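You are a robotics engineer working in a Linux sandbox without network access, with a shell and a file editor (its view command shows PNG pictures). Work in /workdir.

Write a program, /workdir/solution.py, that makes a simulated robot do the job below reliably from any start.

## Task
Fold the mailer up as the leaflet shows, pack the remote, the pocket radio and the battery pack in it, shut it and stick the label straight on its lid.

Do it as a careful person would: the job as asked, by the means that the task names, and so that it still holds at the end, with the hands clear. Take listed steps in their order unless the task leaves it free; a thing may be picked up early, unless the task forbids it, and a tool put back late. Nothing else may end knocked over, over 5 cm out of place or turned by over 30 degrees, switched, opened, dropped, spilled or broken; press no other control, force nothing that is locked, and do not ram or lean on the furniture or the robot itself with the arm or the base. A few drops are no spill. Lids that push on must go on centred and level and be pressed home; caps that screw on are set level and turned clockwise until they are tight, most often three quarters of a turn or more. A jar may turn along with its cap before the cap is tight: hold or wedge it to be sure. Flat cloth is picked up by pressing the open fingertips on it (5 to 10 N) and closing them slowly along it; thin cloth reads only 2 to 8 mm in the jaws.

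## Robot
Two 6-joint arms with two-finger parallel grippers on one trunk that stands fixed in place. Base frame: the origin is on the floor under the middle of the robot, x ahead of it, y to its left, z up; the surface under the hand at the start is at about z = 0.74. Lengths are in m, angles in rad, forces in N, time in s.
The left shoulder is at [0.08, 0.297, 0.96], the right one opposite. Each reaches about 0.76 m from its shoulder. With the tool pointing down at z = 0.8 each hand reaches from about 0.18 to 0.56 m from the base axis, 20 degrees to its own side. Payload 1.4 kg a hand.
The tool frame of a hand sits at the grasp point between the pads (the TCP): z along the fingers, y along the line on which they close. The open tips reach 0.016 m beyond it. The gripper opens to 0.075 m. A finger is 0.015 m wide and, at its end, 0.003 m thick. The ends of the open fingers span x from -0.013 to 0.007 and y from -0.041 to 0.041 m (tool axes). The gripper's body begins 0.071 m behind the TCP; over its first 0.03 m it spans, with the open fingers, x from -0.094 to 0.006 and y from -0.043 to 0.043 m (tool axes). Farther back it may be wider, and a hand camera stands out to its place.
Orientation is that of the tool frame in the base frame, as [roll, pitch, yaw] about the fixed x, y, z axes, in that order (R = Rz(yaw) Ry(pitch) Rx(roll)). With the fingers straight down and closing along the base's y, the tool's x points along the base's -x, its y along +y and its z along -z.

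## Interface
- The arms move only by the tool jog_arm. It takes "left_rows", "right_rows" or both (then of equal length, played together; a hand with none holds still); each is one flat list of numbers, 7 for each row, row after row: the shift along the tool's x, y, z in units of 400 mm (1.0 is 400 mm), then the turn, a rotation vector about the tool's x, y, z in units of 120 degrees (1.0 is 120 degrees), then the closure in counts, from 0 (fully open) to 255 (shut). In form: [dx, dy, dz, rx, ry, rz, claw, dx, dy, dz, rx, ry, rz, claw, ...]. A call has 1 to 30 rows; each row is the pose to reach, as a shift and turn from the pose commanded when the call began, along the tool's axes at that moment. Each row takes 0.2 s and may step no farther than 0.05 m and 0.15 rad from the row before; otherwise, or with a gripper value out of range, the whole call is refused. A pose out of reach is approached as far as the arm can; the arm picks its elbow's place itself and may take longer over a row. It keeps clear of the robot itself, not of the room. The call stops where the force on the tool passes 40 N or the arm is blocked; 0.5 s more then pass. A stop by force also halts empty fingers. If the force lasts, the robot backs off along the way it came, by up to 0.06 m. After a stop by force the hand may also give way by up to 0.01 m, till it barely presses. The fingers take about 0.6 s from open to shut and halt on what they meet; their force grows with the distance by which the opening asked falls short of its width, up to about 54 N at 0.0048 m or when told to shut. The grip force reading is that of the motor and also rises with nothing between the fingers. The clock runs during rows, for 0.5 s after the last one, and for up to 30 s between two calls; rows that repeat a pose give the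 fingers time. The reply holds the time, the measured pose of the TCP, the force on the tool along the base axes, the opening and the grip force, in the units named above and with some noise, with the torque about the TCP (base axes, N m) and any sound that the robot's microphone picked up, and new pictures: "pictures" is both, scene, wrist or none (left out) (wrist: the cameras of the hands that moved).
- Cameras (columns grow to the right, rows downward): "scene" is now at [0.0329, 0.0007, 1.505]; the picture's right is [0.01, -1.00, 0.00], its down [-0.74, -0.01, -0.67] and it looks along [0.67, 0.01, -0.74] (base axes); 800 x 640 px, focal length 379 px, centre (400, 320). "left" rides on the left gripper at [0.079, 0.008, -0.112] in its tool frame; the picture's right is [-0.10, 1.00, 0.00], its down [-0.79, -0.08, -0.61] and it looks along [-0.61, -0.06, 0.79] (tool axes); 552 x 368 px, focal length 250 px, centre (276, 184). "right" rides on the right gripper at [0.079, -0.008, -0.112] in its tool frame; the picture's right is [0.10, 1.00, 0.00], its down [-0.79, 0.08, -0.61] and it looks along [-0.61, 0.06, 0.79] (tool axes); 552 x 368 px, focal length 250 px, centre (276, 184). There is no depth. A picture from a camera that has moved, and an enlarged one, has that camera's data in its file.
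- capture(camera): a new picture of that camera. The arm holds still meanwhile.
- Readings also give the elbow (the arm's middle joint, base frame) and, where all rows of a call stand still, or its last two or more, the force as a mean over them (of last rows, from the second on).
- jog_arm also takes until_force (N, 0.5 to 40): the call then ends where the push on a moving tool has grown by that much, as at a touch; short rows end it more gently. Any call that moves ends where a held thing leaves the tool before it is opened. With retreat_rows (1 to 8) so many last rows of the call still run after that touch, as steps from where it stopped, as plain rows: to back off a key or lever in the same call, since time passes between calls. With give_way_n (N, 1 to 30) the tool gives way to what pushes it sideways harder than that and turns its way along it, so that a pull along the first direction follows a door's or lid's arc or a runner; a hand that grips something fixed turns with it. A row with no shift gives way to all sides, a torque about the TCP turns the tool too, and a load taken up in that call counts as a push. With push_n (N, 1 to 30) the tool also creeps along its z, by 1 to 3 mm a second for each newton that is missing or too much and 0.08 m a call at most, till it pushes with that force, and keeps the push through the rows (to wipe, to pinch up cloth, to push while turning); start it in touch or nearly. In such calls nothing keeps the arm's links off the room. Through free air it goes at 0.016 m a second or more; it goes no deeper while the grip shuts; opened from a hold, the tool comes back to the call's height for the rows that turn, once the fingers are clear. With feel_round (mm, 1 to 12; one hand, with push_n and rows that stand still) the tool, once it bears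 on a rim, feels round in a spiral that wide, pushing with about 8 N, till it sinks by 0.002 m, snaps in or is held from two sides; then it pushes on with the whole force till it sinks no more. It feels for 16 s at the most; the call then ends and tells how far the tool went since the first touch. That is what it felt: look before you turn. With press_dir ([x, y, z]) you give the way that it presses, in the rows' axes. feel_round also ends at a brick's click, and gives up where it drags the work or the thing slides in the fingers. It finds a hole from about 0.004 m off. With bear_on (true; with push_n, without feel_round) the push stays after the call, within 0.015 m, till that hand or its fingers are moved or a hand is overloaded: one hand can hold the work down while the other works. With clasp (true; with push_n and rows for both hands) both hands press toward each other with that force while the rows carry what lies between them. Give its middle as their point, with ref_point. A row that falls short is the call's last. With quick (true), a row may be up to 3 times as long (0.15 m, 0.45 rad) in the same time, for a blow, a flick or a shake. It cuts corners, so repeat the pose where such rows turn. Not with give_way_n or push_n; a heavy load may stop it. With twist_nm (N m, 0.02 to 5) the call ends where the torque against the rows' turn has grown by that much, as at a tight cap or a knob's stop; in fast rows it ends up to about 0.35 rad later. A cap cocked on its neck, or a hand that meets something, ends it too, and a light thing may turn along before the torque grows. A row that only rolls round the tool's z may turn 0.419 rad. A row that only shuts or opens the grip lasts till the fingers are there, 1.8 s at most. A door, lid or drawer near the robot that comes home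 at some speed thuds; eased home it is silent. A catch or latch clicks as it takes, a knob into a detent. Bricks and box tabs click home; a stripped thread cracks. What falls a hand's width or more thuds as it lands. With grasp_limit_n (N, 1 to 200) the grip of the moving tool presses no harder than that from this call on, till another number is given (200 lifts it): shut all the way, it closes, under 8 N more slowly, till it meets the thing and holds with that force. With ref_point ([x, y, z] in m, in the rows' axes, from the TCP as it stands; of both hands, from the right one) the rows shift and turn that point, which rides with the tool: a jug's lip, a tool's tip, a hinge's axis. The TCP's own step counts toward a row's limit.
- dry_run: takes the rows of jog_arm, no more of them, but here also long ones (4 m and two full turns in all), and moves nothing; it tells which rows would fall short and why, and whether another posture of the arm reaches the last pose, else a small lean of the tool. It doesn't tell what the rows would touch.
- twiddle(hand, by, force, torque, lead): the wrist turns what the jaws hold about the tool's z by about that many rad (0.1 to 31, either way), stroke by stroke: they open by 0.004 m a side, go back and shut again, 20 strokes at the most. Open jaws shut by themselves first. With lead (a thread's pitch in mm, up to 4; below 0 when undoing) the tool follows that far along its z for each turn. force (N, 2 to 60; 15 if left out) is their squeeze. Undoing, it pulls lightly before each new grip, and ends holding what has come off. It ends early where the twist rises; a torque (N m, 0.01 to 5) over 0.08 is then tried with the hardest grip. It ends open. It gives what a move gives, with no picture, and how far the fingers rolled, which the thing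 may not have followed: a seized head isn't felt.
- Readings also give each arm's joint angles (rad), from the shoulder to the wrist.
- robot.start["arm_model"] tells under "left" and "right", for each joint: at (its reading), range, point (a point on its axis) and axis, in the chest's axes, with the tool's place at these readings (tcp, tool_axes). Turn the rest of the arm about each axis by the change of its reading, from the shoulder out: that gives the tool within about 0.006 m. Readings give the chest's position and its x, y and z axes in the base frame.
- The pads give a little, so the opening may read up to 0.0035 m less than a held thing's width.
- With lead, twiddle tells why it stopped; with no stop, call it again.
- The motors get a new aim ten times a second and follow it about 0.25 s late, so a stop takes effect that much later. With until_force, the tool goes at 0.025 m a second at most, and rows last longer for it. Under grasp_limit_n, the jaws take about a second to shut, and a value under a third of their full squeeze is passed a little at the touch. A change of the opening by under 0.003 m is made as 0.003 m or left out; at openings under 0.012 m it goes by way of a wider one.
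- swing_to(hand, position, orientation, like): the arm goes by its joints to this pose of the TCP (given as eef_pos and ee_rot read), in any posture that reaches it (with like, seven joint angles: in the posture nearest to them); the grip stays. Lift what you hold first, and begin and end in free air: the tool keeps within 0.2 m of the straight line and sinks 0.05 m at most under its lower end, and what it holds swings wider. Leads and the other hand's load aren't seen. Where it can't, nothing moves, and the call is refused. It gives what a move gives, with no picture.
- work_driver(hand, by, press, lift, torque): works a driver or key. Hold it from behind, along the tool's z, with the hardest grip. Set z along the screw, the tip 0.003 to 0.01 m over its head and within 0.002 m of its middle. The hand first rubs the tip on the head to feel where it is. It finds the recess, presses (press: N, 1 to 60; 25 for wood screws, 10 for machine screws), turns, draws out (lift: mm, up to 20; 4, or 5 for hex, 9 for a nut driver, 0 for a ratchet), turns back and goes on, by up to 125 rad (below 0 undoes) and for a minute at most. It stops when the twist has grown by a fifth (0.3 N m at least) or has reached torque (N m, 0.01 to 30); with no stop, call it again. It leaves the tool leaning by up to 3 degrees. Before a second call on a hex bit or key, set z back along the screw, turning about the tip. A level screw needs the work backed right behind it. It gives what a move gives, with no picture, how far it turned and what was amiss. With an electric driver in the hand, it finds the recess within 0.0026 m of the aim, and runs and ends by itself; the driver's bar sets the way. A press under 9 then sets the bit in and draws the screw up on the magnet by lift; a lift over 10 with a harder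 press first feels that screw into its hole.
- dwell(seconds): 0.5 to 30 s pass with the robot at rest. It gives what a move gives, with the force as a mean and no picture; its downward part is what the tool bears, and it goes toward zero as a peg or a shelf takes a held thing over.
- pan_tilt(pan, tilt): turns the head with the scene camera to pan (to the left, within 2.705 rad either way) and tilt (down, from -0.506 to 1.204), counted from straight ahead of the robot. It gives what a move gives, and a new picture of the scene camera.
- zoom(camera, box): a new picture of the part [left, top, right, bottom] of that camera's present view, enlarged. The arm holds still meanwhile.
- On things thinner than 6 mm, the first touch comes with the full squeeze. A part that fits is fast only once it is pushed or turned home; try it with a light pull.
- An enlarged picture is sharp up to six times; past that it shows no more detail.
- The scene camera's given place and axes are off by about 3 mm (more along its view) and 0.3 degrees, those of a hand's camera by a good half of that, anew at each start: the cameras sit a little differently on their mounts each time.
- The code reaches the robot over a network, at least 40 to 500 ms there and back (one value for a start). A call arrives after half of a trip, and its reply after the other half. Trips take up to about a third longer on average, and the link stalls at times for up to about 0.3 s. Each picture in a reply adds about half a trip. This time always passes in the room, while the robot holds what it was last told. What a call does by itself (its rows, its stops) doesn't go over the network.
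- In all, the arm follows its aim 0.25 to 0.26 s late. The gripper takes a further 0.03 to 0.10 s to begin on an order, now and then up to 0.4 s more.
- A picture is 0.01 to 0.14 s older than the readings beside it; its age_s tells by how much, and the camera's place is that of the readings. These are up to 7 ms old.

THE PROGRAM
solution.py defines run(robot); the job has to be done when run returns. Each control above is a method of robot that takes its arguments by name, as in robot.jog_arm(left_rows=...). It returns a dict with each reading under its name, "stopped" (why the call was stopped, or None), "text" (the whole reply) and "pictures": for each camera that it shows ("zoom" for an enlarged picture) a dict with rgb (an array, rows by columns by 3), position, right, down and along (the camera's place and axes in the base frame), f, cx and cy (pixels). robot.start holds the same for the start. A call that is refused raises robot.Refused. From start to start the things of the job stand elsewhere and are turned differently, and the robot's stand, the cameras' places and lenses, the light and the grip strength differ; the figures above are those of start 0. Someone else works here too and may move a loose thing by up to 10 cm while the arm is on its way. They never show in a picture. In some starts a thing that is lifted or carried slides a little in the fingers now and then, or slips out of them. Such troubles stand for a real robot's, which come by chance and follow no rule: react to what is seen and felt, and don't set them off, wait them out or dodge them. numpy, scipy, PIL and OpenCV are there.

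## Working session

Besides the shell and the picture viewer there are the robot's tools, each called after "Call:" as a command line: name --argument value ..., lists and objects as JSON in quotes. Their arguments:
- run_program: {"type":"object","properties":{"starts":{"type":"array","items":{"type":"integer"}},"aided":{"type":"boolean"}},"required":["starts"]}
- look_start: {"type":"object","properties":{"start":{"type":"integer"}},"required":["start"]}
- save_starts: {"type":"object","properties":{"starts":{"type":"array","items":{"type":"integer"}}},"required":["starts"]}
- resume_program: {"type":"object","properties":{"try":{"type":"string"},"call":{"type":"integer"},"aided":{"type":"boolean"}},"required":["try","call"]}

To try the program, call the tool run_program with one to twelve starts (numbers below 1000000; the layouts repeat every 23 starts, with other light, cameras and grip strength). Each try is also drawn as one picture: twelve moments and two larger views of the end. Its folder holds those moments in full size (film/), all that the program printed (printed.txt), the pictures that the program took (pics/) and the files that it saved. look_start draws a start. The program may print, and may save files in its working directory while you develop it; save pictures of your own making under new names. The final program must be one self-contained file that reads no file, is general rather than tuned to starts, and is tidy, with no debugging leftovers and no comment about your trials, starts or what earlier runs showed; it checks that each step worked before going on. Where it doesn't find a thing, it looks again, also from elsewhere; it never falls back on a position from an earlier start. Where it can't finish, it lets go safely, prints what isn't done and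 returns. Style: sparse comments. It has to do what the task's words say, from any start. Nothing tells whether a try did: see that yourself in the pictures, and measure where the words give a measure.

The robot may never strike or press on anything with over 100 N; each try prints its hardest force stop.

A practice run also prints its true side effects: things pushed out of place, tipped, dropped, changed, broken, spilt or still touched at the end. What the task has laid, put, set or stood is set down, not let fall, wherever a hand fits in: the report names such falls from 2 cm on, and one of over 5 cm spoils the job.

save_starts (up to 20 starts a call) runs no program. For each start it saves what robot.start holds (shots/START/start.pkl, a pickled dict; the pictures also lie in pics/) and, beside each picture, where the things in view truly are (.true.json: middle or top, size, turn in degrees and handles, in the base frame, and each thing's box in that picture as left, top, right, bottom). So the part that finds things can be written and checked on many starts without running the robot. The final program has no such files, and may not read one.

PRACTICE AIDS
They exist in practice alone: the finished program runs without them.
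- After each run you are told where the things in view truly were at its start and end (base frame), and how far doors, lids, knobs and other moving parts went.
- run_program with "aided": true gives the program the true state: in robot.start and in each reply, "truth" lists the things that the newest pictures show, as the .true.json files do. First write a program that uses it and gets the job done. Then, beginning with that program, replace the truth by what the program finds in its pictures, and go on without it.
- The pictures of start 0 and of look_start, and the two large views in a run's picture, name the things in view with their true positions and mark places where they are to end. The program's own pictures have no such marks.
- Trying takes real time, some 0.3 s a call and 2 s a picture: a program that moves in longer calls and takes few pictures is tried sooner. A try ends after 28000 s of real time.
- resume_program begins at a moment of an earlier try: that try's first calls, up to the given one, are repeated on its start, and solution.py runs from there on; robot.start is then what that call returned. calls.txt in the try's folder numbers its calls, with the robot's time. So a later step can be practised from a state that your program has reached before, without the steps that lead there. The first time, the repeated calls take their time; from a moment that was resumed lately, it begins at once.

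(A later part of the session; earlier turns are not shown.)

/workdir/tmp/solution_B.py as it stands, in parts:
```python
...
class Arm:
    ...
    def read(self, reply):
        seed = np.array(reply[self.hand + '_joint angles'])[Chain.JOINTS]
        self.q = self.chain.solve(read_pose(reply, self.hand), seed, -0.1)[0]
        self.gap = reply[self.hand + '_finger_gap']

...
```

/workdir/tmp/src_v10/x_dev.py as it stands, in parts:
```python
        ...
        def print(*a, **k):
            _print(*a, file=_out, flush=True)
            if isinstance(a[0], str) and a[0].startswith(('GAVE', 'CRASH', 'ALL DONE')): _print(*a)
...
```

View /workdir/tmp/v.png

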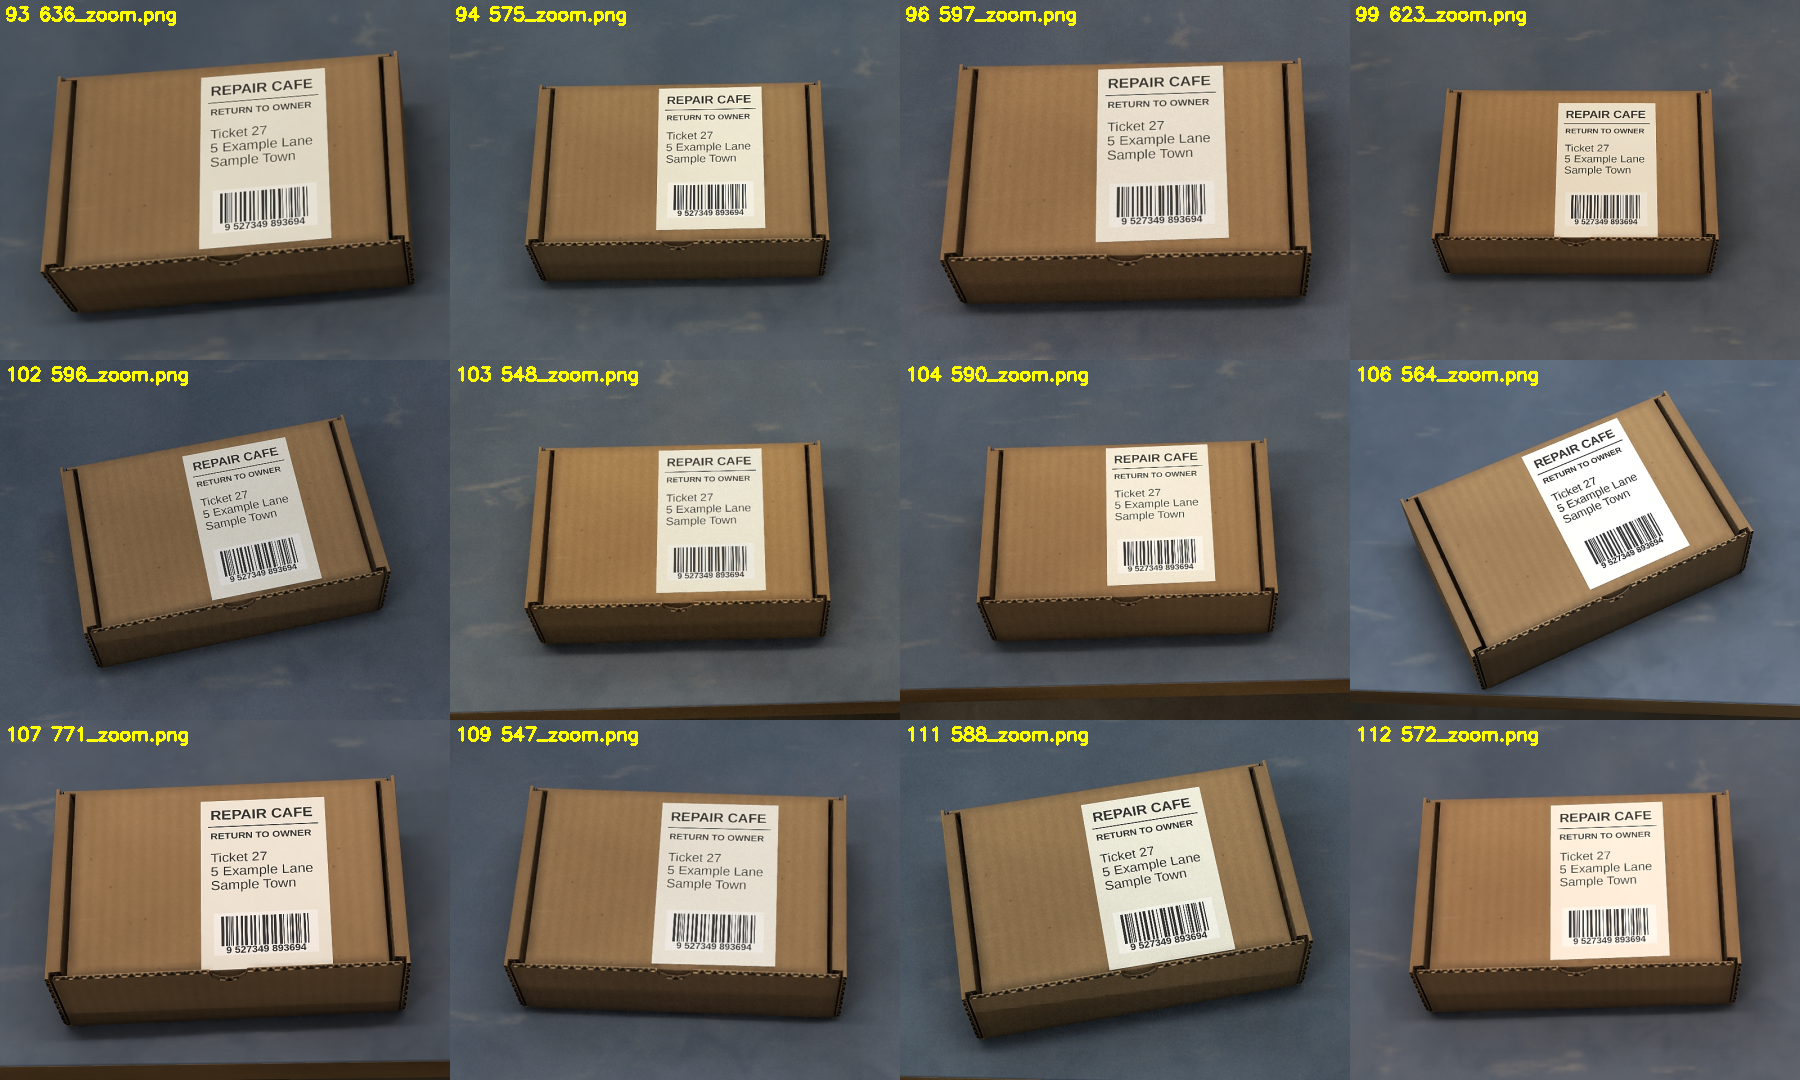

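```bash
cd /workdir && cmp solution.py tmp/solution_B.py && echo "identical to the build that ran" && python3 -c "import ast;ast.parse(open('solution.py').read());print('parses')" && wc -l solution.py && grep -nE "open\(|pickle|np\.load|imread|imwrite|\"truth\"|'truth'" solution.py | head
```

```text
identical to the build that ran
parses
2513 solution.py
```

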